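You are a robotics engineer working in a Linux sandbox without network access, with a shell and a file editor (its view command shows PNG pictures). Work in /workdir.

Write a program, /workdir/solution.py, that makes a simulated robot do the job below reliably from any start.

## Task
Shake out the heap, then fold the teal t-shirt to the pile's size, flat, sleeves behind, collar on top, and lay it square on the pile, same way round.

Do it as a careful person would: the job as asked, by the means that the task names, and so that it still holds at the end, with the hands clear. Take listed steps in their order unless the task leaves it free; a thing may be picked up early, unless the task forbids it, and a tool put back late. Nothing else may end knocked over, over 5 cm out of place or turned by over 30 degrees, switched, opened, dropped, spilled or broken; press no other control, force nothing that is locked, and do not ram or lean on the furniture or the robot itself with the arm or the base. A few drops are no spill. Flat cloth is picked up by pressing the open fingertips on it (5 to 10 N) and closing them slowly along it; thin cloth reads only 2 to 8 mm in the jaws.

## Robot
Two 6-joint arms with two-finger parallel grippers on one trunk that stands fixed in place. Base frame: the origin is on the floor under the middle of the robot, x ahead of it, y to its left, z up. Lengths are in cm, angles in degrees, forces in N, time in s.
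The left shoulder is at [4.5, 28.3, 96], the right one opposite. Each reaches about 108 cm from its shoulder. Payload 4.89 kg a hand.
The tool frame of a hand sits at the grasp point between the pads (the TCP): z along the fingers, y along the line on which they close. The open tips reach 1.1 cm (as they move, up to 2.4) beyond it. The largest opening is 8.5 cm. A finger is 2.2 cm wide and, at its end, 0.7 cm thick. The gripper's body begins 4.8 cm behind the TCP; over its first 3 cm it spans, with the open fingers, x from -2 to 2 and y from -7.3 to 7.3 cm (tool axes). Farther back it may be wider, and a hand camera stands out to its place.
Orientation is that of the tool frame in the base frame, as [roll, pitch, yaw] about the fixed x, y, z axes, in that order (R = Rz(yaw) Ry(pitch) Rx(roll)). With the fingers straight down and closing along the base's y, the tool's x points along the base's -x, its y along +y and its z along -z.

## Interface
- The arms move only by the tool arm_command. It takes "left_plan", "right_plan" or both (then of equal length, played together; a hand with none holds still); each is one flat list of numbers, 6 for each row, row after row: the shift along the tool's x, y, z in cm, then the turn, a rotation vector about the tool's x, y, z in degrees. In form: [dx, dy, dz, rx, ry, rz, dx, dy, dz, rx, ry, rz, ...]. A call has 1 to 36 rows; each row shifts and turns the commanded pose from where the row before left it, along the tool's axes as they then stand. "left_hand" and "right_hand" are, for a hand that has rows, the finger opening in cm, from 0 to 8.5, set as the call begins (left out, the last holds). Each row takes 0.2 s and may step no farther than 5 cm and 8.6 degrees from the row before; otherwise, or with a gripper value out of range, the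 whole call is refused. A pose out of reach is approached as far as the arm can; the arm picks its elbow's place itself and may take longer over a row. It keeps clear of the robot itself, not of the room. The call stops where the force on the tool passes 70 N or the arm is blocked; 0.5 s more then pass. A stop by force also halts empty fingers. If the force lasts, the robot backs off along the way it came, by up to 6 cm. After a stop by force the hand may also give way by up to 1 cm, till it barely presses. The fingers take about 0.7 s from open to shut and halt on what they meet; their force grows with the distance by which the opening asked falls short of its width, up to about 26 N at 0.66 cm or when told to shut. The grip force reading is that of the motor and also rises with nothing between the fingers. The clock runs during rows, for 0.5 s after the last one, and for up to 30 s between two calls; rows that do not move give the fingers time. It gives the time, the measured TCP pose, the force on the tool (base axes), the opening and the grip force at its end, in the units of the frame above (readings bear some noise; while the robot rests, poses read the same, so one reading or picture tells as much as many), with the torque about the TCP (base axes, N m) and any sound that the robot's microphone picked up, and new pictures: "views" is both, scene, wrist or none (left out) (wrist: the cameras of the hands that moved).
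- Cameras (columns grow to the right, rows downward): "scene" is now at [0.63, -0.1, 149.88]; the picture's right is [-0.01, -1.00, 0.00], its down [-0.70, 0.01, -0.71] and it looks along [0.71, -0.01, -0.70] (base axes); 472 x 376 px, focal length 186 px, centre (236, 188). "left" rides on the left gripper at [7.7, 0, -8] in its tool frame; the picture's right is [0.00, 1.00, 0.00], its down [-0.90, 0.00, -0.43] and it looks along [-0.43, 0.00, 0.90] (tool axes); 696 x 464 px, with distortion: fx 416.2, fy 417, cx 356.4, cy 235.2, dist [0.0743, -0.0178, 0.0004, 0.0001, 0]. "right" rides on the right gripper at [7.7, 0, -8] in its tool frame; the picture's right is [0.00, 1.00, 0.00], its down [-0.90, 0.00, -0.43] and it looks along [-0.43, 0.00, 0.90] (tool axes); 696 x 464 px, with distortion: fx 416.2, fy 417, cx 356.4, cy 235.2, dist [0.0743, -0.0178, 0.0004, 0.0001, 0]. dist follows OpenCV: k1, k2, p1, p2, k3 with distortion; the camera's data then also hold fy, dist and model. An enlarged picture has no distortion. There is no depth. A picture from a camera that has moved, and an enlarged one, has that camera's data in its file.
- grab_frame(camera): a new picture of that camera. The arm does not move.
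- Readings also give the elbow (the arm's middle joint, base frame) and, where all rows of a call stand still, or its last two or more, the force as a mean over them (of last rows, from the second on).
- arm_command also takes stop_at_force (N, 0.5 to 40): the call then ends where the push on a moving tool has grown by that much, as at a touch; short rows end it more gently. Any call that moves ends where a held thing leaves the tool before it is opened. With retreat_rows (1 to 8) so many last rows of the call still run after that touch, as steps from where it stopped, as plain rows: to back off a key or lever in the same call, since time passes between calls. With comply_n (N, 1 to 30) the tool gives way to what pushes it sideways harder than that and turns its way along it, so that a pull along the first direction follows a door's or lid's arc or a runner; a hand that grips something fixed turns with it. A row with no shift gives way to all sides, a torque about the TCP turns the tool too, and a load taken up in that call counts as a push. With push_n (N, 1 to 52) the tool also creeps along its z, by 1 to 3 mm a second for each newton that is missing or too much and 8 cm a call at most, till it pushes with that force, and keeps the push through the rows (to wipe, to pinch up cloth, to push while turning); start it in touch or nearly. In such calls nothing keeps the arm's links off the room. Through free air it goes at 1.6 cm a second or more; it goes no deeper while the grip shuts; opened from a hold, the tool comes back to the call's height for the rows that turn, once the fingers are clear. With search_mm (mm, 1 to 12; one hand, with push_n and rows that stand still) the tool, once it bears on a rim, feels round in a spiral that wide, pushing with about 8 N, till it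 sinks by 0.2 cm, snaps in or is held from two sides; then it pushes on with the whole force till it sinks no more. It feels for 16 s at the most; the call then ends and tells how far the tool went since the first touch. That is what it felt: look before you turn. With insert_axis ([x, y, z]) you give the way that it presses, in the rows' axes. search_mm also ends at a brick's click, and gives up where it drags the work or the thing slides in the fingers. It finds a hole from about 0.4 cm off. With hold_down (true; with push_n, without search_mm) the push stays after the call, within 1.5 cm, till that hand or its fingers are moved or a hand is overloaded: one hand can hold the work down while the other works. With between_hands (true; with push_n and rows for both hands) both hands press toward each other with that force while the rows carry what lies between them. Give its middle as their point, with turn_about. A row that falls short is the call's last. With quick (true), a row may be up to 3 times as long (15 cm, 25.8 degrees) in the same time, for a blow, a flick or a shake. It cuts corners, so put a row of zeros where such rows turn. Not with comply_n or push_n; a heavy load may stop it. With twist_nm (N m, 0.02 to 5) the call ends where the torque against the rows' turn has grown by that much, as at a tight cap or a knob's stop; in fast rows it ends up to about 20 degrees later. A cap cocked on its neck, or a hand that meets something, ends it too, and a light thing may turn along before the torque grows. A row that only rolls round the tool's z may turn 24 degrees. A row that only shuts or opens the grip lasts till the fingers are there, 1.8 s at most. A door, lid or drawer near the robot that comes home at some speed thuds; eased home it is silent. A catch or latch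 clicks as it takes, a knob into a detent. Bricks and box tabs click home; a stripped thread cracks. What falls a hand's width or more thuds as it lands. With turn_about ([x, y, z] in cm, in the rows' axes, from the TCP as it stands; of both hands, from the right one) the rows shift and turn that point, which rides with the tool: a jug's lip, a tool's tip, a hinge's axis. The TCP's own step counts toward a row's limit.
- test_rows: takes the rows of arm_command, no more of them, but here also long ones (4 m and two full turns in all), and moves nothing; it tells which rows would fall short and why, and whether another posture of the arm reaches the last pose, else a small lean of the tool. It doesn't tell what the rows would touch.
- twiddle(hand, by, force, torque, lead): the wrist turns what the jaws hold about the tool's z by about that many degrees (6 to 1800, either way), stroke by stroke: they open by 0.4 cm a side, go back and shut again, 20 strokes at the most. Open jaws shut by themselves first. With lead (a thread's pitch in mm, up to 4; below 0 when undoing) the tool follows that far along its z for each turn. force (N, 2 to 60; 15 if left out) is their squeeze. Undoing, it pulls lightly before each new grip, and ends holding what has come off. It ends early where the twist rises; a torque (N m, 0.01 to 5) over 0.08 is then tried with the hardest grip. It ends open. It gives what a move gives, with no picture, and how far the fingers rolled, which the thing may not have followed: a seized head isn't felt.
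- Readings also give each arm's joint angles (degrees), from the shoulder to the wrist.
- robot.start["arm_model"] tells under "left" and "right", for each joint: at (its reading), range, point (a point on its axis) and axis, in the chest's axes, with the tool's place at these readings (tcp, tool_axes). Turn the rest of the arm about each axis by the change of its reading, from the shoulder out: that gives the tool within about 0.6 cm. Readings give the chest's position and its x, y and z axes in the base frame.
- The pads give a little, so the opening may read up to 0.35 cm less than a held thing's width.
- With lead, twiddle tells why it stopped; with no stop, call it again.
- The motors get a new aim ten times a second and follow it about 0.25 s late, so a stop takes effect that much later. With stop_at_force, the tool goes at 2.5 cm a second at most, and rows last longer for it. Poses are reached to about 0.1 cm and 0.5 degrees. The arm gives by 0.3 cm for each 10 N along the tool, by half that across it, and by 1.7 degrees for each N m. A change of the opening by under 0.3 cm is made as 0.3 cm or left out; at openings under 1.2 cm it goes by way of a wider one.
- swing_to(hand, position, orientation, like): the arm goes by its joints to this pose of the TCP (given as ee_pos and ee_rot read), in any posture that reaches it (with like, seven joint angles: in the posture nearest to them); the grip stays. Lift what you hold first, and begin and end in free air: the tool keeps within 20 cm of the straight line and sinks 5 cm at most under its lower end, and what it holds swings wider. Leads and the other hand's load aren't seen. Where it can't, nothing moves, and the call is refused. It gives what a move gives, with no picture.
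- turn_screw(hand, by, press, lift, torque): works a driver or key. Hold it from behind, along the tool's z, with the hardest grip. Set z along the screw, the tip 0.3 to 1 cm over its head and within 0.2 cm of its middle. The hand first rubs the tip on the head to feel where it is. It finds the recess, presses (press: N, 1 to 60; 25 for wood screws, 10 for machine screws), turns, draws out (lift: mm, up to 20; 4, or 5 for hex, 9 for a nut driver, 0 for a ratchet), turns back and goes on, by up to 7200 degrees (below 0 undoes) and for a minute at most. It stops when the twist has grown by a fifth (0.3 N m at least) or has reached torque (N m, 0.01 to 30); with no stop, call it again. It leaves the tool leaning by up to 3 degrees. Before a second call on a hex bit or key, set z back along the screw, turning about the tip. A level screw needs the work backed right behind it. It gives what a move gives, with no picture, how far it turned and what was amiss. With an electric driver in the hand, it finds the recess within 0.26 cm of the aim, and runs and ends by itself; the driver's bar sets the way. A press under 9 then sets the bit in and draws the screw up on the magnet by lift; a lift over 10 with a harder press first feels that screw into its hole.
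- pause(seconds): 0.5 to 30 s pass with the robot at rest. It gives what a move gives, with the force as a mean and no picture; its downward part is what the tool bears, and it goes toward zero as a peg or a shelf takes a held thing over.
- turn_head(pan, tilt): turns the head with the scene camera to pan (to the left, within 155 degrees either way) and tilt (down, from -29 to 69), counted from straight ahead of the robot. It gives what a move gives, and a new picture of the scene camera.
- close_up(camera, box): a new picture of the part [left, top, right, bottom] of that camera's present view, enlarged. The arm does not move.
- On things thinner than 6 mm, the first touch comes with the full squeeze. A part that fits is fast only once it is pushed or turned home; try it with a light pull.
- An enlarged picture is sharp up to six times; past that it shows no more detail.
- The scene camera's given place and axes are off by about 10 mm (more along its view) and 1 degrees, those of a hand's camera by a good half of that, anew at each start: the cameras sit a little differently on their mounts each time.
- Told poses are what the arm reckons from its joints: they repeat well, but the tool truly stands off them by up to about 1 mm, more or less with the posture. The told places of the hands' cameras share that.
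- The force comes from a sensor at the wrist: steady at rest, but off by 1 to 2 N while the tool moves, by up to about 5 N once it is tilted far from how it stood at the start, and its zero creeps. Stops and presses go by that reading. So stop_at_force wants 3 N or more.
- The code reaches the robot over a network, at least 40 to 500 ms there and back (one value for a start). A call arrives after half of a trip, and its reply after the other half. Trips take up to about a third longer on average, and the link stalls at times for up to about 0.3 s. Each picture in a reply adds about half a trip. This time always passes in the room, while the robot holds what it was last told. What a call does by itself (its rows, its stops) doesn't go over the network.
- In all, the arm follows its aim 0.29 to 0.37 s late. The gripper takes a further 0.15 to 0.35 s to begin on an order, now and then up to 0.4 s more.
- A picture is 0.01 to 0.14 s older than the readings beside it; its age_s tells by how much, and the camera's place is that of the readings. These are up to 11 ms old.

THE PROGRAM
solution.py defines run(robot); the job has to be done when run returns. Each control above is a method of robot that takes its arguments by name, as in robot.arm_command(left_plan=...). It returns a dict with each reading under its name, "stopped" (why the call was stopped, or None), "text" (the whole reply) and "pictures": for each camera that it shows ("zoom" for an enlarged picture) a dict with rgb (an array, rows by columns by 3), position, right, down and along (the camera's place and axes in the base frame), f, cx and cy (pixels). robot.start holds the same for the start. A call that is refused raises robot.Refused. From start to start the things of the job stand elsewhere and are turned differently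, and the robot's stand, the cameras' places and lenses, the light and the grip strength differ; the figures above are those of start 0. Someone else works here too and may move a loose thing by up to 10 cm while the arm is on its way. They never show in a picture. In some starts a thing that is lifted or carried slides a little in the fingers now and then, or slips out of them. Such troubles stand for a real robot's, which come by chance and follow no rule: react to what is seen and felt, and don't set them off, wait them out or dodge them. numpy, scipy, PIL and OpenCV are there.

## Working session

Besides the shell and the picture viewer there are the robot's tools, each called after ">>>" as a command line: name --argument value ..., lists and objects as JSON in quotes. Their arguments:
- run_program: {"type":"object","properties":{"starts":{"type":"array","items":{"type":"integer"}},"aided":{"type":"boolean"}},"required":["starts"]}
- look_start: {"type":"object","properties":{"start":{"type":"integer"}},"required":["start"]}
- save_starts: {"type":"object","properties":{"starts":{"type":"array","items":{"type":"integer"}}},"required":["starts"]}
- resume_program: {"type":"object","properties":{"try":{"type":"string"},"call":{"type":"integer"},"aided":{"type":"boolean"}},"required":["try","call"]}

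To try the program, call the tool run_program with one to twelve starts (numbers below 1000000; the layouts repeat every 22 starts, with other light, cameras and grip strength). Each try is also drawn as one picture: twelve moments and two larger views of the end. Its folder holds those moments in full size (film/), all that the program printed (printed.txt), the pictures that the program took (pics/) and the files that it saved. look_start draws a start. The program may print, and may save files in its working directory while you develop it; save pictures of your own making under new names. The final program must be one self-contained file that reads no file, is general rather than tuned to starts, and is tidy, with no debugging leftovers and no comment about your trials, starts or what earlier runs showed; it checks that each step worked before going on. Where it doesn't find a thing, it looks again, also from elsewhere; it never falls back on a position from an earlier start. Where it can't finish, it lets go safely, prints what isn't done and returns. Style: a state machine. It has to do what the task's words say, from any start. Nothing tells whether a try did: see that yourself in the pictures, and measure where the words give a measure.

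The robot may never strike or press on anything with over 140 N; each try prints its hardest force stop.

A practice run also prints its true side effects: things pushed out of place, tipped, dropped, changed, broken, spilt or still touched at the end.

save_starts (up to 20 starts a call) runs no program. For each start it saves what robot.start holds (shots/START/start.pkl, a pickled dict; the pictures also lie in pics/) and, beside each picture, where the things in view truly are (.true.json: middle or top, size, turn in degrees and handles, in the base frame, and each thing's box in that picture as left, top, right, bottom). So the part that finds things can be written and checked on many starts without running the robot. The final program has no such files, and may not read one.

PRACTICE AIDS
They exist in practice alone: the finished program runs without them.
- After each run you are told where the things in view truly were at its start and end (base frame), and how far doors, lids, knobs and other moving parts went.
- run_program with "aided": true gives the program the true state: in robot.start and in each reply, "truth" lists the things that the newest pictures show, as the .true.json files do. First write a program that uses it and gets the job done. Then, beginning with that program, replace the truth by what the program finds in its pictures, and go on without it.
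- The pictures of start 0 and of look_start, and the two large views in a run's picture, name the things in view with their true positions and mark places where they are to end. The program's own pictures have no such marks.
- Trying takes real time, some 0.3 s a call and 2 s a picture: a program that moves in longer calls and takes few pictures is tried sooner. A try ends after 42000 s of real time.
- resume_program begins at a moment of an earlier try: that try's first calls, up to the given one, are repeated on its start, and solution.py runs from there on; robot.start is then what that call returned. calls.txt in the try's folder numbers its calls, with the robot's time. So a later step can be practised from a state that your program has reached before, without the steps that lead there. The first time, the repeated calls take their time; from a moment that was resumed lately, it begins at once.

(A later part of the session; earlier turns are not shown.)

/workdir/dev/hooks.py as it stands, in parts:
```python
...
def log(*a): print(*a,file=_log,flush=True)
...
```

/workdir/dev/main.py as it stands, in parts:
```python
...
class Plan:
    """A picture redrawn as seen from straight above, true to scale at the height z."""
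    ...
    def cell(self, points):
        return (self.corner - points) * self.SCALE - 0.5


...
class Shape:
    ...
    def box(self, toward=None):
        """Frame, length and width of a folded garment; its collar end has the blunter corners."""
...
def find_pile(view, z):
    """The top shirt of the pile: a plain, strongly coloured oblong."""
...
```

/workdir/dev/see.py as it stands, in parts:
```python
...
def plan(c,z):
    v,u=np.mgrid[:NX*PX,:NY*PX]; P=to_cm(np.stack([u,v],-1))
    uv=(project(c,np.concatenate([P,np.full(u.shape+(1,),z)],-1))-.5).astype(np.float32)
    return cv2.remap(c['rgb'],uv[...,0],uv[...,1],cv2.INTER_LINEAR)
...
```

View /workdir/pics/m.png

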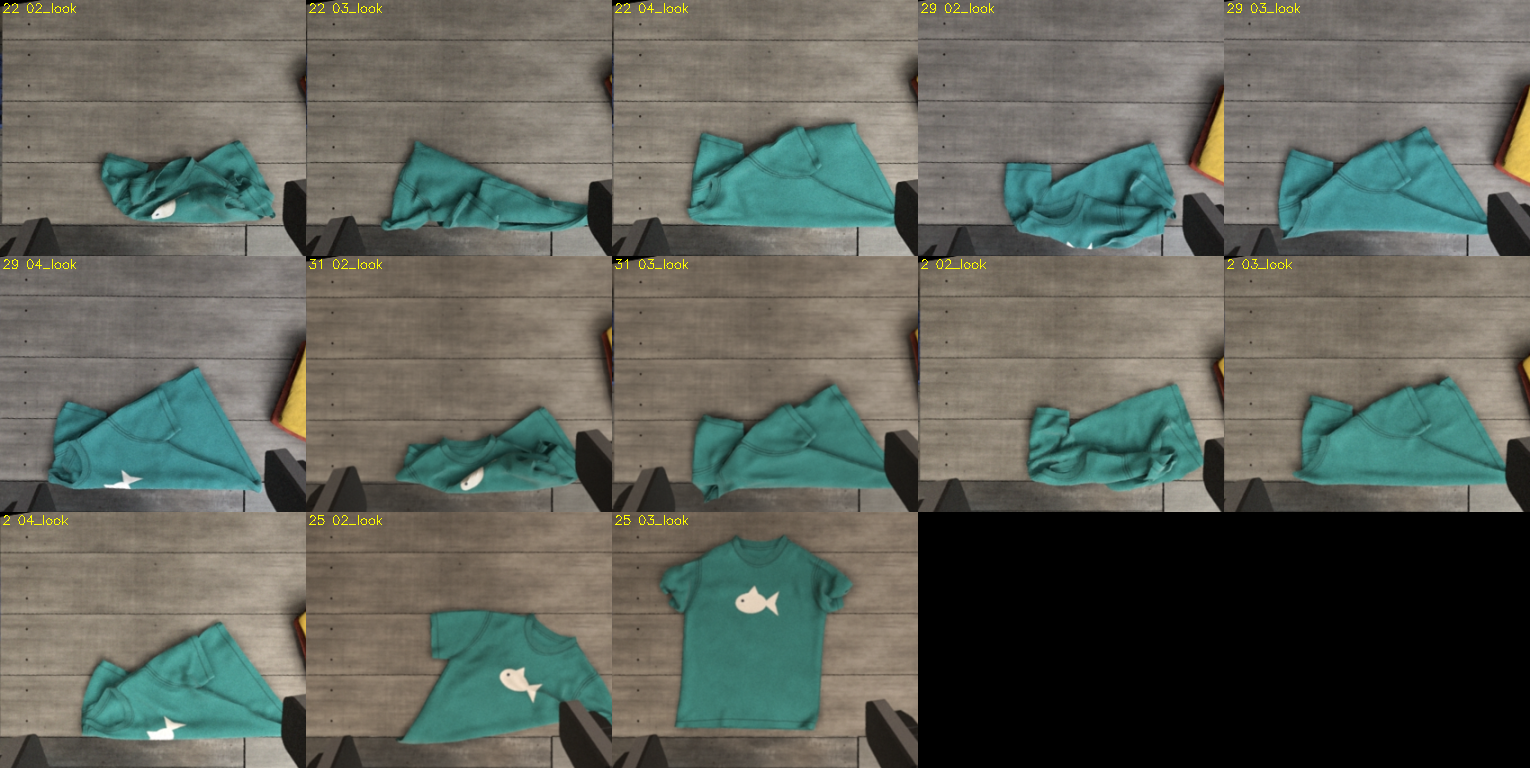

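```bash
cd /workdir; cat > dev/t9.py <<'E'
import glob,re,sys
for r in sorted(glob.glob('runs/01[479]_start*')+glob.glob('runs/02*_start*')):
    try: L=open(r+'/log.txt').read().split('\n')
    except: continue
    i=[k for k,l in enumerate(L) if l.startswith('===== shake_out')]
    if not i: continue
    i=i[0]
    j=[k for k in range(i,len(L)) if "'scene'" in L[k]]
    if not j: continue
    j=j[0]
    p=re.sub(r'\s+',' ',L[j-3]); c=re.search(r"own_corners': (\[\[.*?\]\])",L[j]); z=[q[2] for q in eval(c.group(1))] if c else None
    see=[l for l in L[j:] if l.startswith('SEE')][:1]
    print(r[5:],p[p.find(':')-1:][:70],z,see)
E
python3 dev/t9.py
python3 - <<'E'
import cv2,numpy as np
T=[]
for s in (22,25,29):
    im=cv2.imread(f'/workdir/runs/019_start{s}/plan_01_look.png')[200:370,250:420]
    T.append(cv2.resize(im,None,fx=3,fy=3,interpolation=cv2.INTER_CUBIC))
cv2.imwrite('/workdir/pics/m.png',np.hstack(T))
E
```

```text
014_start10 l:[ 77.7 -5.9 73.4 -93.9 -0.2 -0.3] w0.4 f[-1.4, 0.8, 6.3]  [80.4, 95.7, 129.0, 81.9] ['SEE area 1038 print False']
014_start11 l:[ 77.5 -5.7 73.4 -85.2 -0.2 -0.1] w0.29 f[-0.7, -1.1, 8.0]  [78.7, 94.2, 128.9, 81.3] ['SEE area 994 print False']
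014_start12 l:[ 77.7 -5.7 73.4 -84.4 0. 0. ] w0.32 f[-0.4, -1.0, 6.4]  [82.2, 97.1, 129.4, 83.0] ['SEE area 1007 print False']
014_start13 l:[ 77.7 -5.6 73.5 -85.8 0.1 -0.1] w0.4 f[-1.2, 0.7, 6.6]  [80.9, 96.5, 129.0, 83.0] ['SEE area 408 print False']
014_start14 l:[ 77.7 -5.9 73.3 -104.9 0.1 -0. ] w0.36 f[-1.6, 1.6, 6.7]  [82.1, 97.6, 128.8, 83.5] ['SEE area 1021 print False']
014_start15 l:[ 77.7 -5.8 73.5 -85. -0. 0.1] w0.37 f[-1.6, 0.7, 7.3]  [80.6, 95.7, 129.3, 82.4] ['SEE area 1008 print False']
014_start16 l:[ 77.6 -5.8 73.5 -85.6 0. -0.2] w0.4 f[-0.8, -0.6, 6.8]  [80.9, 96.8, 129.6, 83.1] ['SEE area 1004 print False']
014_start17 l:[ 77.4 -5.9 73.4 -87.1 0. -0.2] w0.29 f[-0.7, 0.0, 6.4]  [113.6, 117.3, 129.3, 92.5] ['SEE area 562 print False']
014_start18 l:[ 77.7 -5.7 73.4 -85.9 0.2 0.3] w0.33 f[0.1, -0.1, 5.9]  [81.8, 98.9, 128.9, 83.9] ['SEE area 943 print False']
014_start19 l:[ 77.6 -5.9 73.3 -85.6 0.1 0.4] w0.37 f[-0.8, -0.2, 6.1]  [81.0, 96.1, 128.9, 82.5] ['SEE area 992 print False']
014_start20 l:[ 77.5 -5.8 73.5 -87. -0. 0.3] w0.32 f[-2.0, 0.7, 8.0]  [81.3, 96.9, 129.3, 83.0] ['SEE area 1031 print False']
014_start21 l:[ 77.6 -5.9 73.5 -85.2 -0.3 0.3] w0.44 f[-1.1, 0.3, 7.6]  [80.9, 96.3, 129.3, 82.7] ['SEE area 964 print False']
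017_start0 r:[77.6 -5.9 73.5 78.2 0. 0.1] w0.28 f[-1.5, -0.6, 7.7]  [81.4, 97.1, 128.6, 83.3] ['SEE area 1027 print True']
017_start1 r:[77.5 -5.8 73.4 93.3 -0.3 0.2] w0.41 f[-1.0, -1.2, 7.4]  [80.2, 95.8, 129.2, 82.4] ['SEE area 946 print True']
017_start10 r:[77.6 -5.9 73.6 82.7 -0.1 0.2] w0.36 f[-2.0, 0.2, 7.0]  [79.0, 94.7, 128.4, 81.5] ['SEE area 865 print True']
017_start11 r:[77.5 -5.7 73.4 94.5 0. -0.1] w0.35 f[-1.6, -0.3, 7.4]  [79.9, 96.5, 128.7, 81.9] ['SEE area 1120 print False']
017_start2 r:[77.6 -5.7 73.4 93.4 0.1 0. ] w0.33 f[0.8, 0.0, 7.3]  [113.0, 118.5, 128.7, 92.5] ['SEE area 655 print False']
017_start3 r:[77.5 -6. 73.3 94.1 -0.2 0.4] w0.45 f[-1.8, -0.9, 8.0]  [80.3, 95.9, 129.0, 82.5] ['SEE area 1078 print True']
017_start4 r:[77.7 -5.7 73.5 93.2 0.2 0.1] w0.3 f[1.3, -0.4, 6.7]  [81.7, 97.7, 128.4, 82.8] ['SEE area 963 print True']
017_start5 r:[77.5 -5.7 73.4 96. -0. 0.1] w0.36 f[-1.3, -0.5, 6.8]  [80.1, 95.5, 129.3, 82.4] ['SEE area 966 print True']
017_start6 r:[77.6 -5.7 73.5 93.3 0.2 0.1] w0.44 f[-1.5, 0.0, 7.2]  [81.1, 96.4, 128.8, 83.0] ['SEE area 1049 print True']
017_start7 r:[77.8 -5.5 73.6 94.5 -0. 0.2] w0.44 f[-1.1, 0.4, 7.6]  [80.5, 97.2, 128.3, 82.5] ['SEE area 1013 print True']
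017_start8 r:[77.7 -5.6 73.4 84.7 -0.3 0.3] w0.29 f[-1.7, 0.1, 7.5]  [82.2, 97.3, 128.4, 83.4] ['SEE area 993 print True']
017_start9 r:[77.7 -5.8 73.4 93.2 0.1 0.2] w0.33 f[-0.4, 0.7, 6.3]  [82.8, 98.1, 128.6, 84.4] ['SEE area 832 print True']
019_start22 r:[77.4 -5.9 73.4 94. -0.4 -0.1] w0.43 f[-1.3, -0.2, 6.8]  [113.3, 118.1, 129.0, 93.0] ['SEE area 482 print False']
019_start23 r:[77.6 -5.9 73.4 78.8 -0.1 0.1] w0.28 f[-1.3, -0.7, 7.1]  [79.7, 95.0, 128.7, 81.7] ['SEE area 981 print True']
019_start24 r:[77.4 -5.8 73.4 80.5 -0.1 0. ] w0.28 f[-1.5, -0.6, 6.7]  [79.7, 95.0, 128.5, 81.8] ['SEE area 1024 print True']
019_start25 r:[77.6 -5.8 73.4 79.4 -0. 0. ] w0.26 f[-1.2, 0.1, 6.4]  [80.4, 96.0, 128.1, 82.4] ['SEE area 912 print True']
019_start26 r:[77.7 -5.6 73.5 94.8 -0. 0.3] w0.39 f[0.3, 0.3, 7.2]  [81.3, 96.7, 128.4, 83.1] ['SEE area 1050 print True']
019_start27 r:[77.6 -5.7 73.4 88.4 0. 0.2] w0.36 f[-0.7, -0.3, 6.9]  [81.3, 97.1, 129.2, 83.6] ['SEE area 994 print True']
019_start28 r:[77.3 -5.9 73.4 93.1 -0.3 -0. ] w0.39 f[-1.9, -0.9, 8.7]  [80.2, 96.5, 129.3, 82.9] ['SEE area 1014 print True']
019_start29 r:[77.3 -5.6 73.3 95.6 -0.1 -0. ] w0.32 f[-1.3, 0.0, 6.2]  [112.8, 119.3, 129.3, 93.8] ['SEE area 644 print False']
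019_start30 r:[77.6 -5.7 73.5 93.5 -0. 0.1] w0.39 f[-1.5, 1.3, 7.8]  [82.3, 97.4, 128.6, 83.9] ['SEE area 1044 print True']
019_start31 r:[77.3 -5.8 73.4 93.7 -0.2 0.2] w0.31 f[-1.1, -0.5, 6.5]  [113.9, 118.7, 129.1, 94.1] ['SEE area 456 print False']
019_start32 r:[77.8 -5.8 73.3 73.8 0.2 0. ] w0.29 f[0.5, 0.1, 6.1]  [83.0, 98.4, 128.3, 84.5] ['SEE area 973 print True']
019_start33 r:[77.5 -5.9 73.4 93.4 -0.1 -0.1] w0.32 f[-1.2, -0.8, 7.3]  [80.9, 96.8, 129.0, 83.2] ['SEE area 1105 print True']
```

View /workdir/pics/m.png

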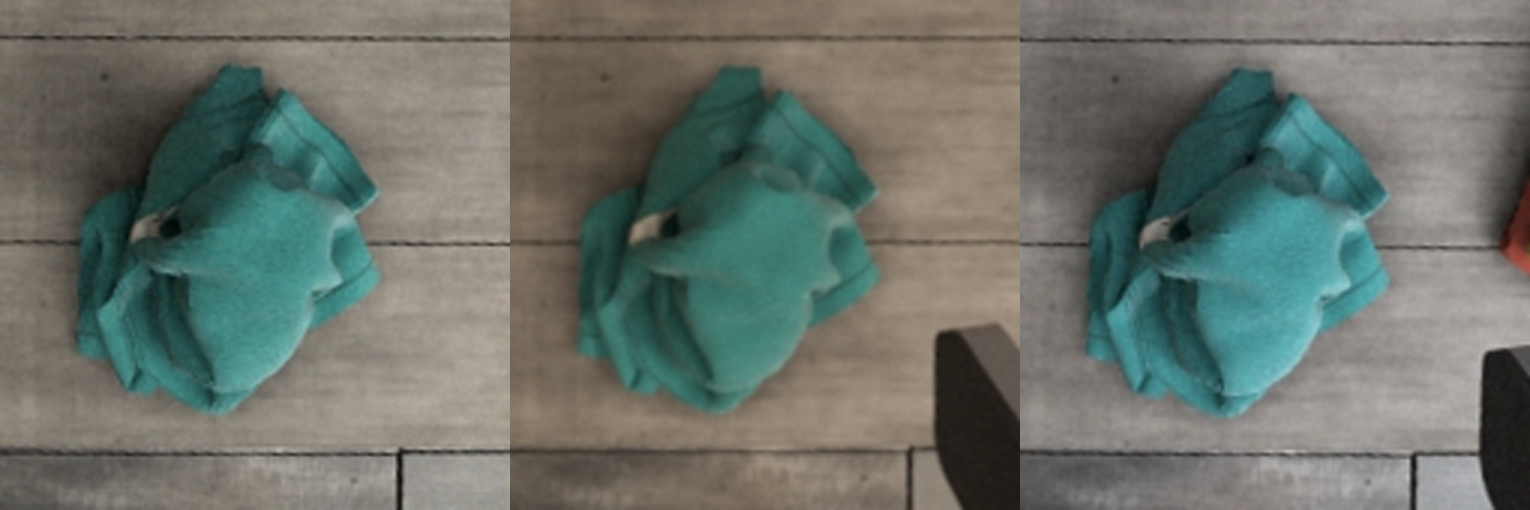

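```bash
cd /workdir; grep TRUTH runs/019_start2[3-8]/log.txt runs/019_start3*/log.txt | cut -c1-600; cat runs/019_start27/printed.txt | tail; ls runs/019_start27/film runs/019_start27/pics | head -60; grep -A40 "===== fold_in_half" runs/019_start27/log.txt | cut -c1-200
```

```text
runs/019_start23/log.txt:TRUTH {'name': 'small teal t-shirt', 'centre': [76.9, 8.5, 74.6], 'corners': [[67.9, -1.0, 74.1], [87.3, -3.0, 73.4], [86.7, 19.3, 74.1], [67.4, 17.2, 75.5]], 'top_z': 77.0, 'own_corners': [[85.4, 16.3, 73.2], [83.6, 1.7, 73.8], [81.0, 8.3, 73.8], [80.4, 10.3, 73.5]], 'lies_open': 0.31, 'neck': [88.6, 7.6, 73.2]}
runs/019_start24/log.txt:TRUTH {'name': 'small teal t-shirt', 'centre': [77.1, 8.0, 74.5], 'corners': [[66.9, -0.8, 74.7], [87.8, -3.9, 73.7], [86.8, 19.9, 74.0], [67.0, 16.7, 75.5]], 'top_z': 77.0, 'own_corners': [[83.5, 15.3, 73.4], [84.2, 1.2, 73.6], [82.2, 7.6, 73.5], [83.1, 11.1, 74.0]], 'lies_open': 0.33, 'neck': [88.9, 6.0, 73.2]}
runs/019_start25/log.txt:TRUTH {'name': 'small teal t-shirt', 'centre': [77.0, 7.7, 74.6], 'corners': [[67.4, -1.2, 75.6], [88.5, -2.8, 73.6], [87.4, 17.8, 73.8], [67.8, 17.4, 75.2]], 'top_z': 77.1, 'own_corners': [[84.9, 15.3, 73.2], [84.1, 0.9, 74.0], [81.3, 6.3, 73.6], [81.2, 8.5, 74.0]], 'lies_open': 0.32, 'neck': [88.9, 7.0, 73.2]}
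runs/019_start26/log.txt:TRUTH {'name': 'small teal t-shirt', 'centre': [77.1, 7.9, 74.7], 'corners': [[68.0, -1.2, 73.7], [88.5, -2.9, 74.6], [86.9, 18.2, 73.5], [67.5, 16.3, 74.5]], 'top_z': 77.0, 'own_corners': [[81.1, 8.7, 73.5], [83.7, 6.6, 73.8], [82.9, 9.3, 73.6], [81.1, 10.7, 73.9]], 'lies_open': 0.31, 'neck': [88.9, 6.6, 73.2]}
runs/019_start27/log.txt:TRUTH {'name': 'small teal t-shirt', 'centre': [77.2, 7.8, 74.8], 'corners': [[68.5, -1.2, 74.5], [89.1, -1.1, 74.1], [87.6, 17.2, 74.0], [67.8, 17.2, 74.3]], 'top_z': 77.5, 'own_corners': [[85.1, 12.6, 73.5], [84.4, 4.3, 73.4], [78.5, 6.0, 73.5], [79.1, 9.6, 73.5]], 'lies_open': 0.28, 'neck': [88.5, 6.4, 73.2]}
runs/019_start28/log.txt:TRUTH {'name': 'small teal t-shirt', 'centre': [74.0, 7.4, 74.5], 'corners': [[84.1, -4.7, 74.2], [84.8, 17.1, 73.6], [65.0, 16.5, 75.3], [62.8, -0.3, 73.7]], 'top_z': 76.7, 'own_corners': [[80.8, 13.6, 73.4], [79.7, -0.5, 74.3], [80.4, 8.2, 73.7], [78.4, 8.7, 73.5]], 'lies_open': 0.32, 'neck': [85.5, 5.1, 73.2]}
runs/019_start30/log.txt:TRUTH {'name': 'small teal t-shirt', 'centre': [77.0, 8.0, 74.6], 'corners': [[68.2, -1.7, 74.4], [88.5, -2.3, 74.1], [86.9, 18.0, 74.5], [67.5, 16.9, 74.8]], 'top_z': 77.1, 'own_corners': [[84.4, 11.7, 73.7], [82.6, 2.6, 73.5], [83.1, 9.0, 73.7], [82.2, 8.1, 74.4]], 'lies_open': 0.31, 'neck': [88.8, 7.3, 73.2]}
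runs/019_start32/log.txt:TRUTH {'name': 'small teal t-shirt', 'centre': [77.1, 7.8, 74.6], 'corners': [[66.8, -0.5, 74.5], [87.9, -2.8, 74.0], [87.0, 18.5, 73.8], [67.6, 16.5, 74.3]], 'top_z': 76.9, 'own_corners': [[86.3, 12.3, 74.2], [83.5, 2.5, 74.0], [83.6, 8.4, 74.7], [82.3, 9.6, 73.8]], 'lies_open': 0.31, 'neck': [88.3, 7.1, 73.2]}
runs/019_start33/log.txt:TRUTH {'name': 'small teal t-shirt', 'centre': [77.1, 8.4, 74.8], 'corners': [[68.1, -1.4, 74.0], [88.2, -2.1, 73.3], [85.4, 19.4, 74.5], [67.3, 16.2, 75.0]], 'top_z': 77.7, 'own_corners': [[84.0, 13.8, 73.2], [80.9, 5.0, 73.6], [82.2, 9.2, 74.3], [82.2, 10.8, 73.3]], 'lies_open': 0.3, 'neck': [88.7, 6.6, 73.2]}
runs/019_start27/film:
00_0s.png
01_14s.png
02_30s.png
03_40s.png
04_59s.png
05_71s.png
06_91s.png
07_104s.png
08_124s.png
09_140s.png
10_166s.png
11_188s.png

runs/019_start27/pics:
000_left.json
000_left.png
000_right.json
000_right.png
000_scene.json
000_scene.png
002_left.json
002_left.png
003_right.json
003_right.png
005_left.json
005_left.png
006_right.json
006_right.png
009_left.json
009_left.png
010_right.json
010_right.png
012_right.json
012_right.png
015_right.json
015_right.png
017_left.json
017_left.png
028_scene.json
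028_scene.png
030_left.json
030_left.png
052_left.json
052_left.png
069_left.json
069_left.png
078_zoom.json
078_zoom.png
081_zoom.json
081_zoom.png
087_left.json
087_left.png
095_zoom.json
095_zoom.png
098_zoom.json
098_zoom.png
104_left.json
104_left.png
106_right.json
===== fold_in_half
[82] t=158.8 real=1 r:[ 75.7 -29.  128.  156.9  22.8  -9.8] w8.48 f[-0.7, 1.1, -1.2] 
[83] grab_frame {'camera': 'right'} {'own_corners': [[61.1, 18.7, 73.2], [62.4, 6.6, 73.2], [94.5, 14.9, 73.5], [94.3, 10.4, 73.1]], 'neck': [102.3, 12.1, 73.3], 'lies_open': 0.53, 'top_z': 76.4}
[84] t=160.9 real=1 r:[ 83.7 -31.4 107.2 155.4  23.1 -10.6] w8.48 f[-0.9, 0.8, -0.7] 
[85] grab_frame {'camera': 'right'} {'own_corners': [[61.1, 18.7, 73.2], [62.4, 6.6, 73.2], [94.5, 14.9, 73.5], [94.3, 10.4, 73.1]], 'neck': [102.3, 12.1, 73.3], 'lies_open': 0.53, 'top_z': 76.4}
[86] t=163.8 real=2 l:[ 81.6  20.8  81.2 -88.3   0.3 -10. ] w7.48 f[0.0, 0.4, 0.2] r:[81.9  6.9 81.1 91.4 -0.5  9.9] w7.48 f[-0.1, -0.8, 0.4] 
[87] t=165.3 real=6 l:[ 81.7  20.9  73.5 -88.4   0.3 -10. ] w7.48 f[-0.3, 0.5, 0.0] r:[82.1  6.9 73.6 91.5  0.  10. ] w7.48 f[0.3, -0.7, 0.3] 
[88] t=166.5 real=22 l:[ 81.7  20.8  73.  -88.4   0.4 -10. ] w7.48 f[0.4, 0.3, 1.0] r:[82.   7.  73.1 91.5  0.  10. ] w7.48 f[0.2, -0.4, 1.0] 
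[89] t=167.7 real=30 l:[ 81.7  20.7  72.7 -88.4   0.4 -10. ] w7.52 f[0.3, 0.9, 2.8] r:[82.   7.  72.8 91.5  0.  10. ] w7.48 f[0.2, -0.2, 1.4] 
[90] t=171.2 real=108 l:[ 81.7  20.8  73.6 -88.7   0.6  -9.9] w0.72 f[-0.7, 0.9, 5.9] r:[82.1  7.1 73.5 91.5  0.1 10.1] w0.76 f[-0.9, -0.9, 6.5] 
[91] t=174.8 real=133 l:[ 88.8  15.   94.2 -89.9   9.6 -30.2] w0.68 f[-0.7, -0.1, -0.6] r:[88.8  1.  94.1 90.2  9.6 29.7] w0.76 f[-0.9, 0.3, 0.9] 
[92] close_up {'camera': 'scene', 'box': [150, 105, 350, 245]} {'own_corners': [[88.3, 12.1, 76.8], [88.5, 4.1, 76.9], [84.5, 5.5, 81.5], [86.0, 9.3, 82.1]], 'neck': [92.5, 6.8, 76.5], 'lies_open': 0.
[93] t=179.3 real=142 l:[ 70.6  15.   75.1 -90.   45.1  -9.9] w0.68 f[-0.4, 0.8, -1.0] r:[70.6  1.1 75.2 89.8 44.9 10.2] w0.72 f[-2.2, 0.9, -0.3] 
[94] close_up {'camera': 'scene', 'box': [150, 105, 350, 245]} {'own_corners': [[85.4, 12.5, 73.5], [84.6, 4.2, 73.6], [78.8, 6.0, 73.5], [79.5, 9.5, 73.5]], 'neck': [88.9, 6.2, 73.2], 'lies_open': 0.
[95] t=181.0 real=34 l:[ 70.6  15.   75.1 -90.   45.   -9.9] w2.0 f[-0.5, 0.7, -0.8] r:[70.6  1.1 75.1 89.8 45.1 10.2] w2.04 f[-2.1, 0.8, -0.2] 
[96] t=183.3 real=24 l:[ 62.4  15.   85.1 -89.9  45.   -9.8] w2.0 f[-0.4, 0.2, -0.8] r:[62.4  1.  85.1 90.  44.9  9.9] w2.04 f[-2.2, 1.2, -0.3] 
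PILE 73.16626163936841 59.995763395903694 [ 85.4 -32.2] -17.5 [21.1 18.4] 74.97 {'name': 'folded small t-shirt', 'centre': [85.9, -32.2, 74.0], 'size': [18.9, 22.9, 2.1], 'yaw': -111.0, 'tilt': 0, 'fo
BOX [78.  8.] 0 [-17.1  -4.2] [26. 15.]
===== inspect
[97] t=185.3 real=1 l:[ 54.   36.1 105.2  -0.4   0.3  -0.3] w2.0 f[0.5, 0.2, -0.6] 
[98] t=187.5 real=1 r:[ 75.4   7.8 115.2 183.9  25.1   1.8] w8.48 f[-0.4, 0.8, -0.8] 
[99] grab_frame {'camera': 'right'} {'own_corners': [[85.1, 12.6, 73.5], [84.4, 4.3, 73.4], [78.5, 6.0, 73.5], [79.1, 9.6, 73.5]], 'neck': [88.5, 6.4, 73.2], 'lies_open': 0.28, 'top_z': 77.5}
TRUTH {'name': 'small teal t-shirt', 'centre': [77.2, 7.8, 74.8], 'corners': [[68.5, -1.2, 74.5], [89.1, -1.1, 74.1], [87.6, 17.2, 74.0], [67.8, 17.2, 74.3]], 'top_z': 77.5, 'own_corners': [[85.1, 12.
OFF [-18.5  36.4] 17.5
BOX [78.7  8. ] 0.0 [-11.4  -9.6] [11.4  9.6]
```

View /workdir/runs/019_start27/film.png

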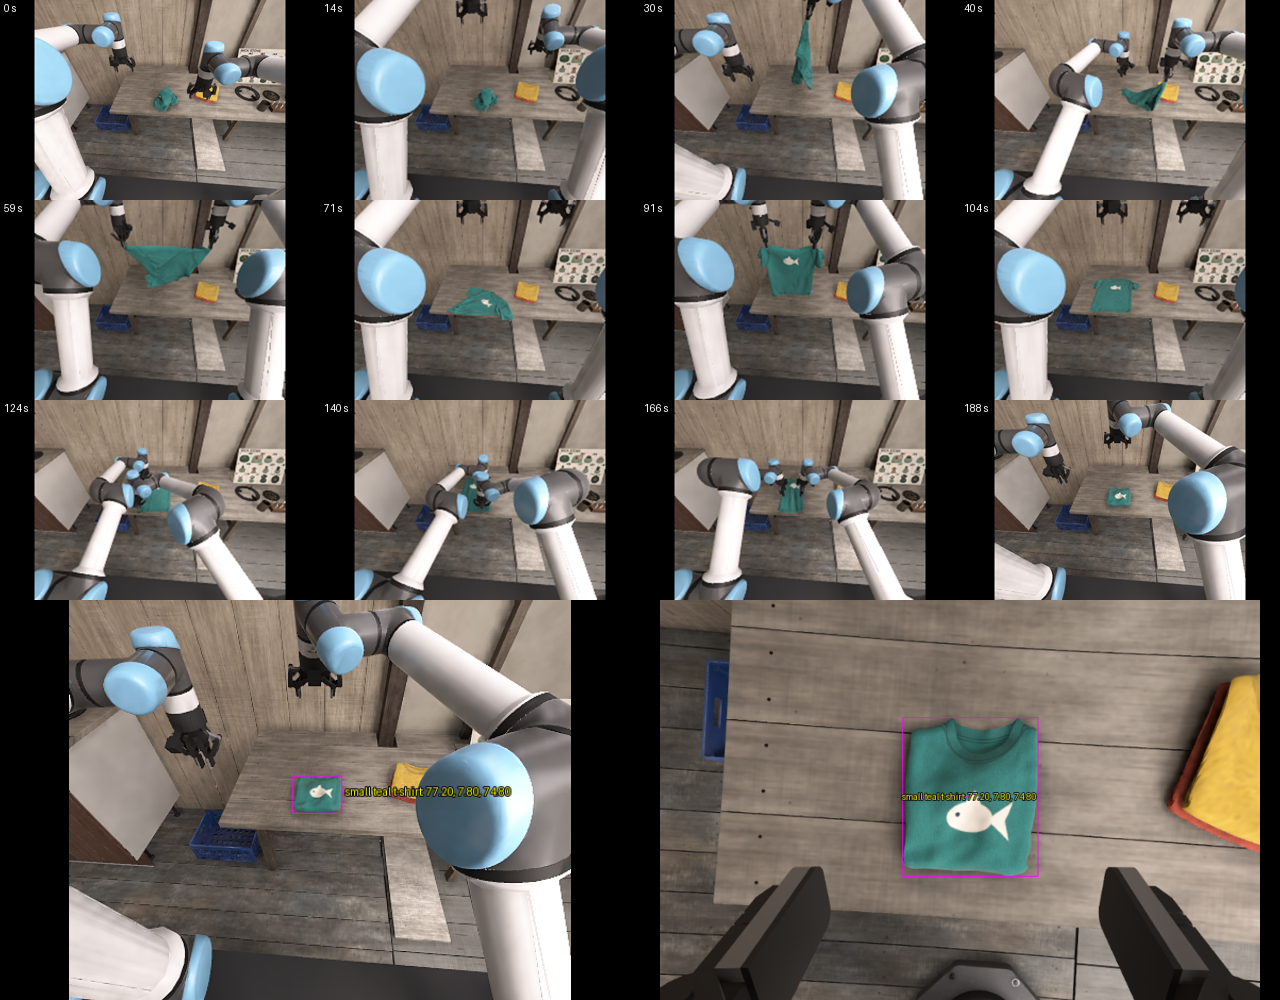

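```bash
cd /workdir; grep -H "^PILE" runs/01[379]_start*/log.txt runs/014*/log.txt | sed 's/runs.//; s/.log.txt//; s/.name.: .folded small t-shirt.,//; s/.size.*yaw/yaw/; s/.tilt.*//' | awk '{$2=sprintf("%.2f",$2); $3=sprintf("%.1f",$3); print}' | cut -c1-140; ls runs/019_start27/pics | tail -12
```

```text
013_start0:PILE 73.11 59.9 [ 87.7 -32.8] 25.3 [22.1 18.1] 77.22 { 'centre': [87.8, -32.7, 76.1], yaw': -66.0,
013_start1:PILE 73.00 59.9 [ 90.2 -28.4] -18.4 [21.8 18. ] 76.86 { 'centre': [90.4, -28.5, 76.1], yaw': -109.0,
013_start10:PILE 72.62 61.2 [ 82.5 -38.2] -3.6 [21.8 18.1] 77.08 { 'centre': [82.4, -38.3, 76.1], yaw': -94.0,
013_start11:PILE 72.72 60.1 [ 82.9 -40.7] -7.2 [21.7 17.9] 76.93 { 'centre': [83.0, -40.9, 76.1], yaw': -98.0,
013_start2:PILE 73.03 60.1 [ 80.2 -31.3] 18.5 [22.1 18. ] 76.74 { 'centre': [80.4, -31.4, 76.1], yaw': -72.0,
013_start3:PILE 72.74 60.5 [ 77.5 -40. ] 2.6 [21.9 18. ] 76.95 { 'centre': [77.6, -40.1, 76.1], yaw': -88.0,
013_start4:PILE 73.00 60.2 [ 82.7 -25.3] 8.2 [22. 18.1] 76.92 { 'centre': [82.7, -25.3, 76.1], yaw': -83.0,
013_start5:PILE 73.19 61.5 [ 85.9 -32.4] -17.0 [21.7 18. ] 76.77 { 'centre': [86.1, -32.7, 76.1], yaw': -108.0,
013_start6:PILE 72.87 59.9 [ 81.3 -38.4] -22.8 [21.7 17.8] 77.28 { 'centre': [81.4, -38.6, 76.1], yaw': -113.0,
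013_start7:PILE 72.92 60.5 [ 80.1 -27.3] -20.5 [21.9 18. ] 76.96 { 'centre': [80.0, -27.6, 76.1], yaw': -112.0,
013_start8:PILE 73.06 60.3 [ 85.4 -36.2] 19.5 [21.8 17.9] 76.9 { 'centre': [85.6, -36.2, 76.1], yaw': -71.0,
013_start9:PILE 72.92 60.4 [ 85.9 -31.1] 11.4 [21.9 18. ] 77.04 { 'centre': [86.0, -31.2, 76.1], yaw': -79.0,
017_start0:PILE 72.99 60.3 [ 87.7 -32.7] 25.1 [22.1 18.1] 77.01 { 'centre': [87.8, -32.7, 76.1], yaw': -66.0,
017_start0:PILE 72.99 60.3 [ 87.7 -32.8] 25.1 [22.1 18.1] 77.08 { 'centre': [87.8, -32.7, 76.1], yaw': -66.0,
017_start1:PILE 73.01 59.9 [ 90.2 -28.4] -18.4 [21.8 18. ] 76.89 { 'centre': [90.4, -28.5, 76.1], yaw': -109.0,
017_start1:PILE 73.01 59.9 [ 90.1 -28.4] -18.4 [21.8 18. ] 76.74 { 'centre': [90.4, -28.5, 76.1], yaw': -109.0,
017_start10:PILE 72.59 60.8 [ 82.5 -38.2] -3.4 [21.9 18.1] 76.98 { 'centre': [82.4, -38.3, 76.1], yaw': -94.0,
017_start11:PILE 72.70 60.0 [ 82.9 -40.7] -7.3 [21.7 17.9] 76.99 { 'centre': [83.0, -40.9, 76.1], yaw': -98.0,
017_start11:PILE 72.70 60.0 [ 82.9 -40.7] -7.5 [21.9 17.9] 76.76 { 'centre': [83.0, -40.9, 76.1], yaw': -98.0,
017_start2:PILE 73.01 60.2 [ 80.2 -31.3] 18.4 [21.9 17.9] 76.99 { 'centre': [80.4, -31.4, 76.1], yaw': -72.0,
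017_start3:PILE 72.74 60.2 [ 77.5 -40. ] 2.6 [21.9 18. ] 76.89 { 'centre': [77.6, -40.1, 76.1], yaw': -88.0,
017_start4:PILE 73.04 60.2 [ 82.6 -25.3] 8.2 [22. 18.1] 77.0 { 'centre': [82.7, -25.3, 76.1], yaw': -83.0,
017_start5:PILE 73.22 61.2 [ 85.9 -32.4] -17.4 [21.9 18. ] 76.66 { 'centre': [86.1, -32.7, 76.1], yaw': -108.0,
017_start6:PILE 72.88 60.2 [ 81.3 -38.4] -22.8 [21.7 17.9] 77.21 { 'centre': [81.4, -38.6, 76.1], yaw': -113.0,
017_start6:PILE 72.88 60.2 [ 81.3 -38.5] -22.6 [21.7 17.9] 77.06 { 'centre': [81.4, -38.6, 76.1], yaw': -113.0,
017_start7:PILE 72.91 60.6 [ 80.1 -27.3] -20.8 [21.9 18.1] 76.81 { 'centre': [80.0, -27.6, 76.1], yaw': -112.0,
017_start7:PILE 72.91 60.6 [ 80.1 -27.3] -20.5 [21.9 18. ] 76.81 { 'centre': [80.0, -27.6, 76.1], yaw': -112.0,
017_start8:PILE 73.09 60.3 [ 85.5 -36.2] 19.2 [21.9 18. ] 76.9 { 'centre': [85.6, -36.2, 76.1], yaw': -71.0,
017_start8:PILE 73.09 60.3 [ 85.4 -36.2] 19.5 [21.9 17.9] 76.91 { 'centre': [85.6, -36.2, 76.1], yaw': -71.0,
017_start9:PILE 72.89 60.4 [ 85.9 -31.1] 11.4 [21.9 18. ] 76.99 { 'centre': [86.0, -31.2, 76.1], yaw': -79.0,
019_start22:PILE 72.88 60.5 [ 87.7 -33. ] 25.0 [22. 18.] 76.96 { 'centre': [87.8, -32.7, 76.1], yaw': -66.0,
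019_start23:PILE 73.06 60.2 [ 90.3 -28.5] -18.4 [22. 18.1] 76.92 { 'centre': [90.4, -28.5, 76.1], yaw': -109.0,
019_start23:PILE 73.06 60.2 [ 90.3 -28.4] -18.3 [21.9 18.1] 77.03 { 'centre': [90.2, -27.9, 74.0], yaw': -112.0,
019_start24:PILE 72.97 60.2 [ 80.2 -31.4] 18.3 [22.3 18.2] 76.43 { 'centre': [80.4, -31.3, 76.1], yaw': -72.0,
019_start24:PILE 72.97 60.2 [ 80.3 -31.4] 18.3 [22.2 18.1] 76.64 { 'centre': [80.2, -30.7, 74.0], yaw': -75.0,
019_start25:PILE 73.09 60.7 [ 77.5 -40. ] 2.7 [22. 18.2] 76.75 { 'centre': [77.6, -40.1, 76.1], yaw': -88.0,
019_start25:PILE 73.09 60.7 [ 77.5 -40. ] 2.6 [21.9 18. ] 76.94 None
019_start26:PILE 73.01 60.4 [ 82.5 -25.3] 8.0 [21.9 18.1] 76.77 { 'centre': [82.7, -25.4, 76.1], yaw': -83.0,
019_start26:PILE 73.01 60.4 [ 82.5 -25.2] 8.1 [21.9 18. ] 76.9 { 'centre': [82.7, -24.6, 74.0], yaw': -85.0,
019_start27:PILE 73.17 60.0 [ 86. -32.4] -16.8 [21.4 17.8] 77.36 { 'centre': [86.1, -32.7, 76.1], yaw': -108.0,
019_start27:PILE 73.17 60.0 [ 85.4 -32.2] -17.5 [21.1 18.4] 74.97 { 'centre': [85.9, -32.2, 74.0], yaw': -111.0,
019_start28:PILE 73.16 61.0 [ 81.3 -38.4] -22.9 [22. 18.2] 77.0 { 'centre': [81.4, -38.6, 76.1], yaw': -113.0,
019_start28:PILE 73.16 61.0 [ 81.3 -38.4] -22.7 [21.9 18.1] 77.11 None
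019_start29:PILE 73.13 59.9 [ 79.6 -27.5] -21.4 [22.1 18.3] 76.76 { 'centre': [80.0, -27.6, 76.1], yaw': -112.0,
019_start30:PILE 73.02 60.4 [ 85.5 -36.1] 19.5 [21.8 17.9] 77.35 { 'centre': [85.6, -36.2, 76.1], yaw': -71.0,
019_start30:PILE 73.02 60.4 [ 85.5 -36.2] 19.5 [21.9 18. ] 77.14 None
019_start31:PILE 72.93 59.7 [ 85.8 -31.1] 11.8 [22.1 18. ] 77.03 { 'centre': [86.0, -31.2, 76.1], yaw': -79.0,
019_start32:PILE 72.91 59.8 [ 82.3 -38.2] -3.7 [21.8 18.1] 77.2 { 'centre': [82.4, -38.3, 76.1], yaw': -94.0,
019_start32:PILE 72.91 59.8 [ 82.3 -38.3] -3.3 [21.9 18. ] 77.24 None
019_start33:PILE 72.88 60.3 [ 82.9 -40.8] -7.3 [21.8 17.9] 77.33 { 'centre': [83.0, -40.9, 76.1], yaw': -98.0,
019_start33:PILE 72.88 60.3 [ 82.9 -40.8] -7.4 [21.7 17.9] 77.27 None
014_start10:PILE 72.69 60.6 [ 82.4 -38.3] -3.1 [22. 18.2] 76.77 { 'centre': [82.4, -38.3, 76.1], yaw': -94.0,
014_start10:PILE 72.69 60.6 [ 82.4 -38.2] -3.4 [22. 18.1] 77.01 { 'centre': [82.4, -38.3, 76.1], yaw': -94.0,
014_start11:PILE 72.69 60.1 [ 82.9 -40.7] -7.3 [21.8 17.9] 76.9 { 'centre': [83.0, -40.9, 76.1], yaw': -98.0,
014_start11:PILE 72.69 60.1 [ 82.9 -40.7] -7.4 [21.8 17.9] 76.8 { 'centre': [83.0, -40.9, 76.1], yaw': -98.0,
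014_start12:PILE 72.98 59.5 [ 79.3 -34. ] -8.9 [21.8 18. ] 77.01 { 'centre': [79.3, -34.2, 76.1], yaw': -100.0,
014_start12:PILE 72.98 59.5 [ 79.3 -33.9] -9.0 [21.9 18.1] 76.82 { 'centre': [79.1, -34.3, 74.0], yaw': -103.0,
014_start13:PILE 72.86 60.3 [ 78.3 -32.3] 15.4 [22.1 18.2] 76.6 { 'centre': [78.5, -32.3, 76.1], yaw': -75.0,
014_start13:PILE 72.86 60.3 [ 78.3 -32.3] 15.6 [22.2 18.2] 76.47 { 'centre': [78.5, -32.3, 76.1], yaw': -75.0,
014_start14:PILE 72.95 59.8 [ 90. -35.6] -8.0 [22. 18.2] 77.01 { 'centre': [90.1, -35.6, 76.1], yaw': -99.0,
014_start15:PILE 73.24 60.1 [ 83. -41.3] 11.2 [22. 18.1] 76.85 { 'centre': [83.3, -41.3, 76.1], yaw': -79.0,
014_start15:PILE 73.24 60.1 [ 83.1 -41.4] 11.3 [22. 18.1] 76.8 { 'centre': [83.3, -41.3, 76.1], yaw': -79.0,
014_start16:PILE 73.20 60.4 [ 81. -38.1] -14.1 [21.6 17.8] 77.51 { 'centre': [81.2, -38.3, 76.1], yaw': -105.0,
014_start17:PILE 73.01 60.1 [ 79. -39.6] -15.6 [21.6 17.8] 77.3 { 'centre': [79.2, -39.8, 76.1], yaw': -107.0,
014_start18:PILE 72.89 59.9 [ 86.3 -30.1] -21.3 [21.8 18. ] 76.89 { 'centre': [86.4, -30.3, 76.1], yaw': -112.0,
014_start18:PILE 72.89 59.9 [ 86.3 -30.1] -21.1 [21.8 18.1] 76.85 { 'centre': [86.4, -30.3, 76.1], yaw': -112.0,
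014_start19:PILE 72.74 59.5 [ 84.8 -24.5] 4.5 [21.8 18. ] 76.75 { 'centre': [84.9, -24.6, 76.1], yaw': -86.0,
014_start19:PILE 72.74 59.5 [ 84.8 -24.5] 4.4 [21.7 17.9] 76.92 { 'centre': [84.9, -24.6, 76.1], yaw': -86.0,
014_start20:PILE 73.11 59.6 [ 90.3 -27. ] 24.8 [21.9 17.9] 76.94 { 'centre': [90.7, -26.9, 76.1], yaw': -66.0,
014_start20:PILE 73.11 59.6 [ 90.4 -27. ] 25.0 [21.8 17.9] 76.93 { 'centre': [90.7, -26.9, 76.1], yaw': -66.0,
014_start21:PILE 73.13 60.3 [ 89. -25.3] -11.9 [21.8 18. ] 76.8 { 'centre': [89.2, -25.5, 76.1], yaw': -102.0,
014_start21:PILE 73.13 60.3 [ 89. -25.3] -11.9 [21.8 18. ] 76.88 { 'centre': [89.2, -25.5, 76.1], yaw': -103.0,
104_left.json
104_left.png
106_right.json
106_right.png
108_right.json
108_right.png
116_zoom.json
116_zoom.png
119_zoom.json
119_zoom.png
124_right.json
124_right.png
```

```bash
cd /workdir; cat runs/019_start27/pics/108_right.json | head -50; python3 - <<'E'
import sys,json,cv2,numpy as np
sys.path.insert(0,'dev'); from main import *
def load(p):
    v=json.load(open(p+'.json')); v={k:(np.array(x) if isinstance(x,list) else x) for k,x in v.items()}; v['rgb']=cv2.imread(p+'.png')[...,::-1].copy(); return v
T=[]
for n in ('012','015','106','108'):
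    v=load(f'runs/019_start27/pics/{n}_right'); plan=Plan(v,76.2); S=find_pile(v,76.2); im=plan.rgb.copy()
    hsv=cv2.cvtColor(cv2.GaussianBlur(plan.rgb,(0,0),.8),cv2.COLOR_RGB2HSV)
    if S:
        for q in plan.cell(S.rim): im[int(q[0]),int(q[1])]=(0,0,255)
        print(n,S.area,S.box()[1:],np.percentile(hsv[S.mask>0],[5,50,95],axis=0).T)
    T.append(cv2.resize(im[130:310,190:370],None,fx=2,fy=2)[...,::-1])
cv2.imwrite('pics/m.png',np.hstack(T))
E
```

```text
{"position": [86.03, -32.38, 119.99], "right": [-0.4155, -0.9096, -0.0011], "down": [-0.9096, 0.4155, 0.0002], "along": [0.0003, 0.0011, -1.0], "f": 416.2, "cx": 356.4, "cy": 235.2, "fy": 417.0, "dist": [0.0743, -0.0178, 0.0004, 0.0001, 0], "model": "radial", "age_s": 0.124}012 360.44 (np.float64(21.768151844206994), np.float64(17.812438664031006)) [[ 21.  27.  30.]
 [141. 154. 168.]
 [239. 254. 255.]]
015 365.52 (np.float64(21.928830373053884), np.float64(18.055897877911704)) [[ 21.  26.  29.]
 [144. 158. 170.]
 [233. 254. 255.]]
106 366.2 (np.float64(21.865445460062812), np.float64(18.07299100154672)) [[ 21.  25.  28.]
 [145. 160. 170.]
 [225. 254. 255.]]
108 317.68 (np.float64(20.284191248983376), np.float64(17.737840435632634)) [[ 24.  30.  30.]
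 [137. 148. 161.]
 [254. 255. 255.]]
```

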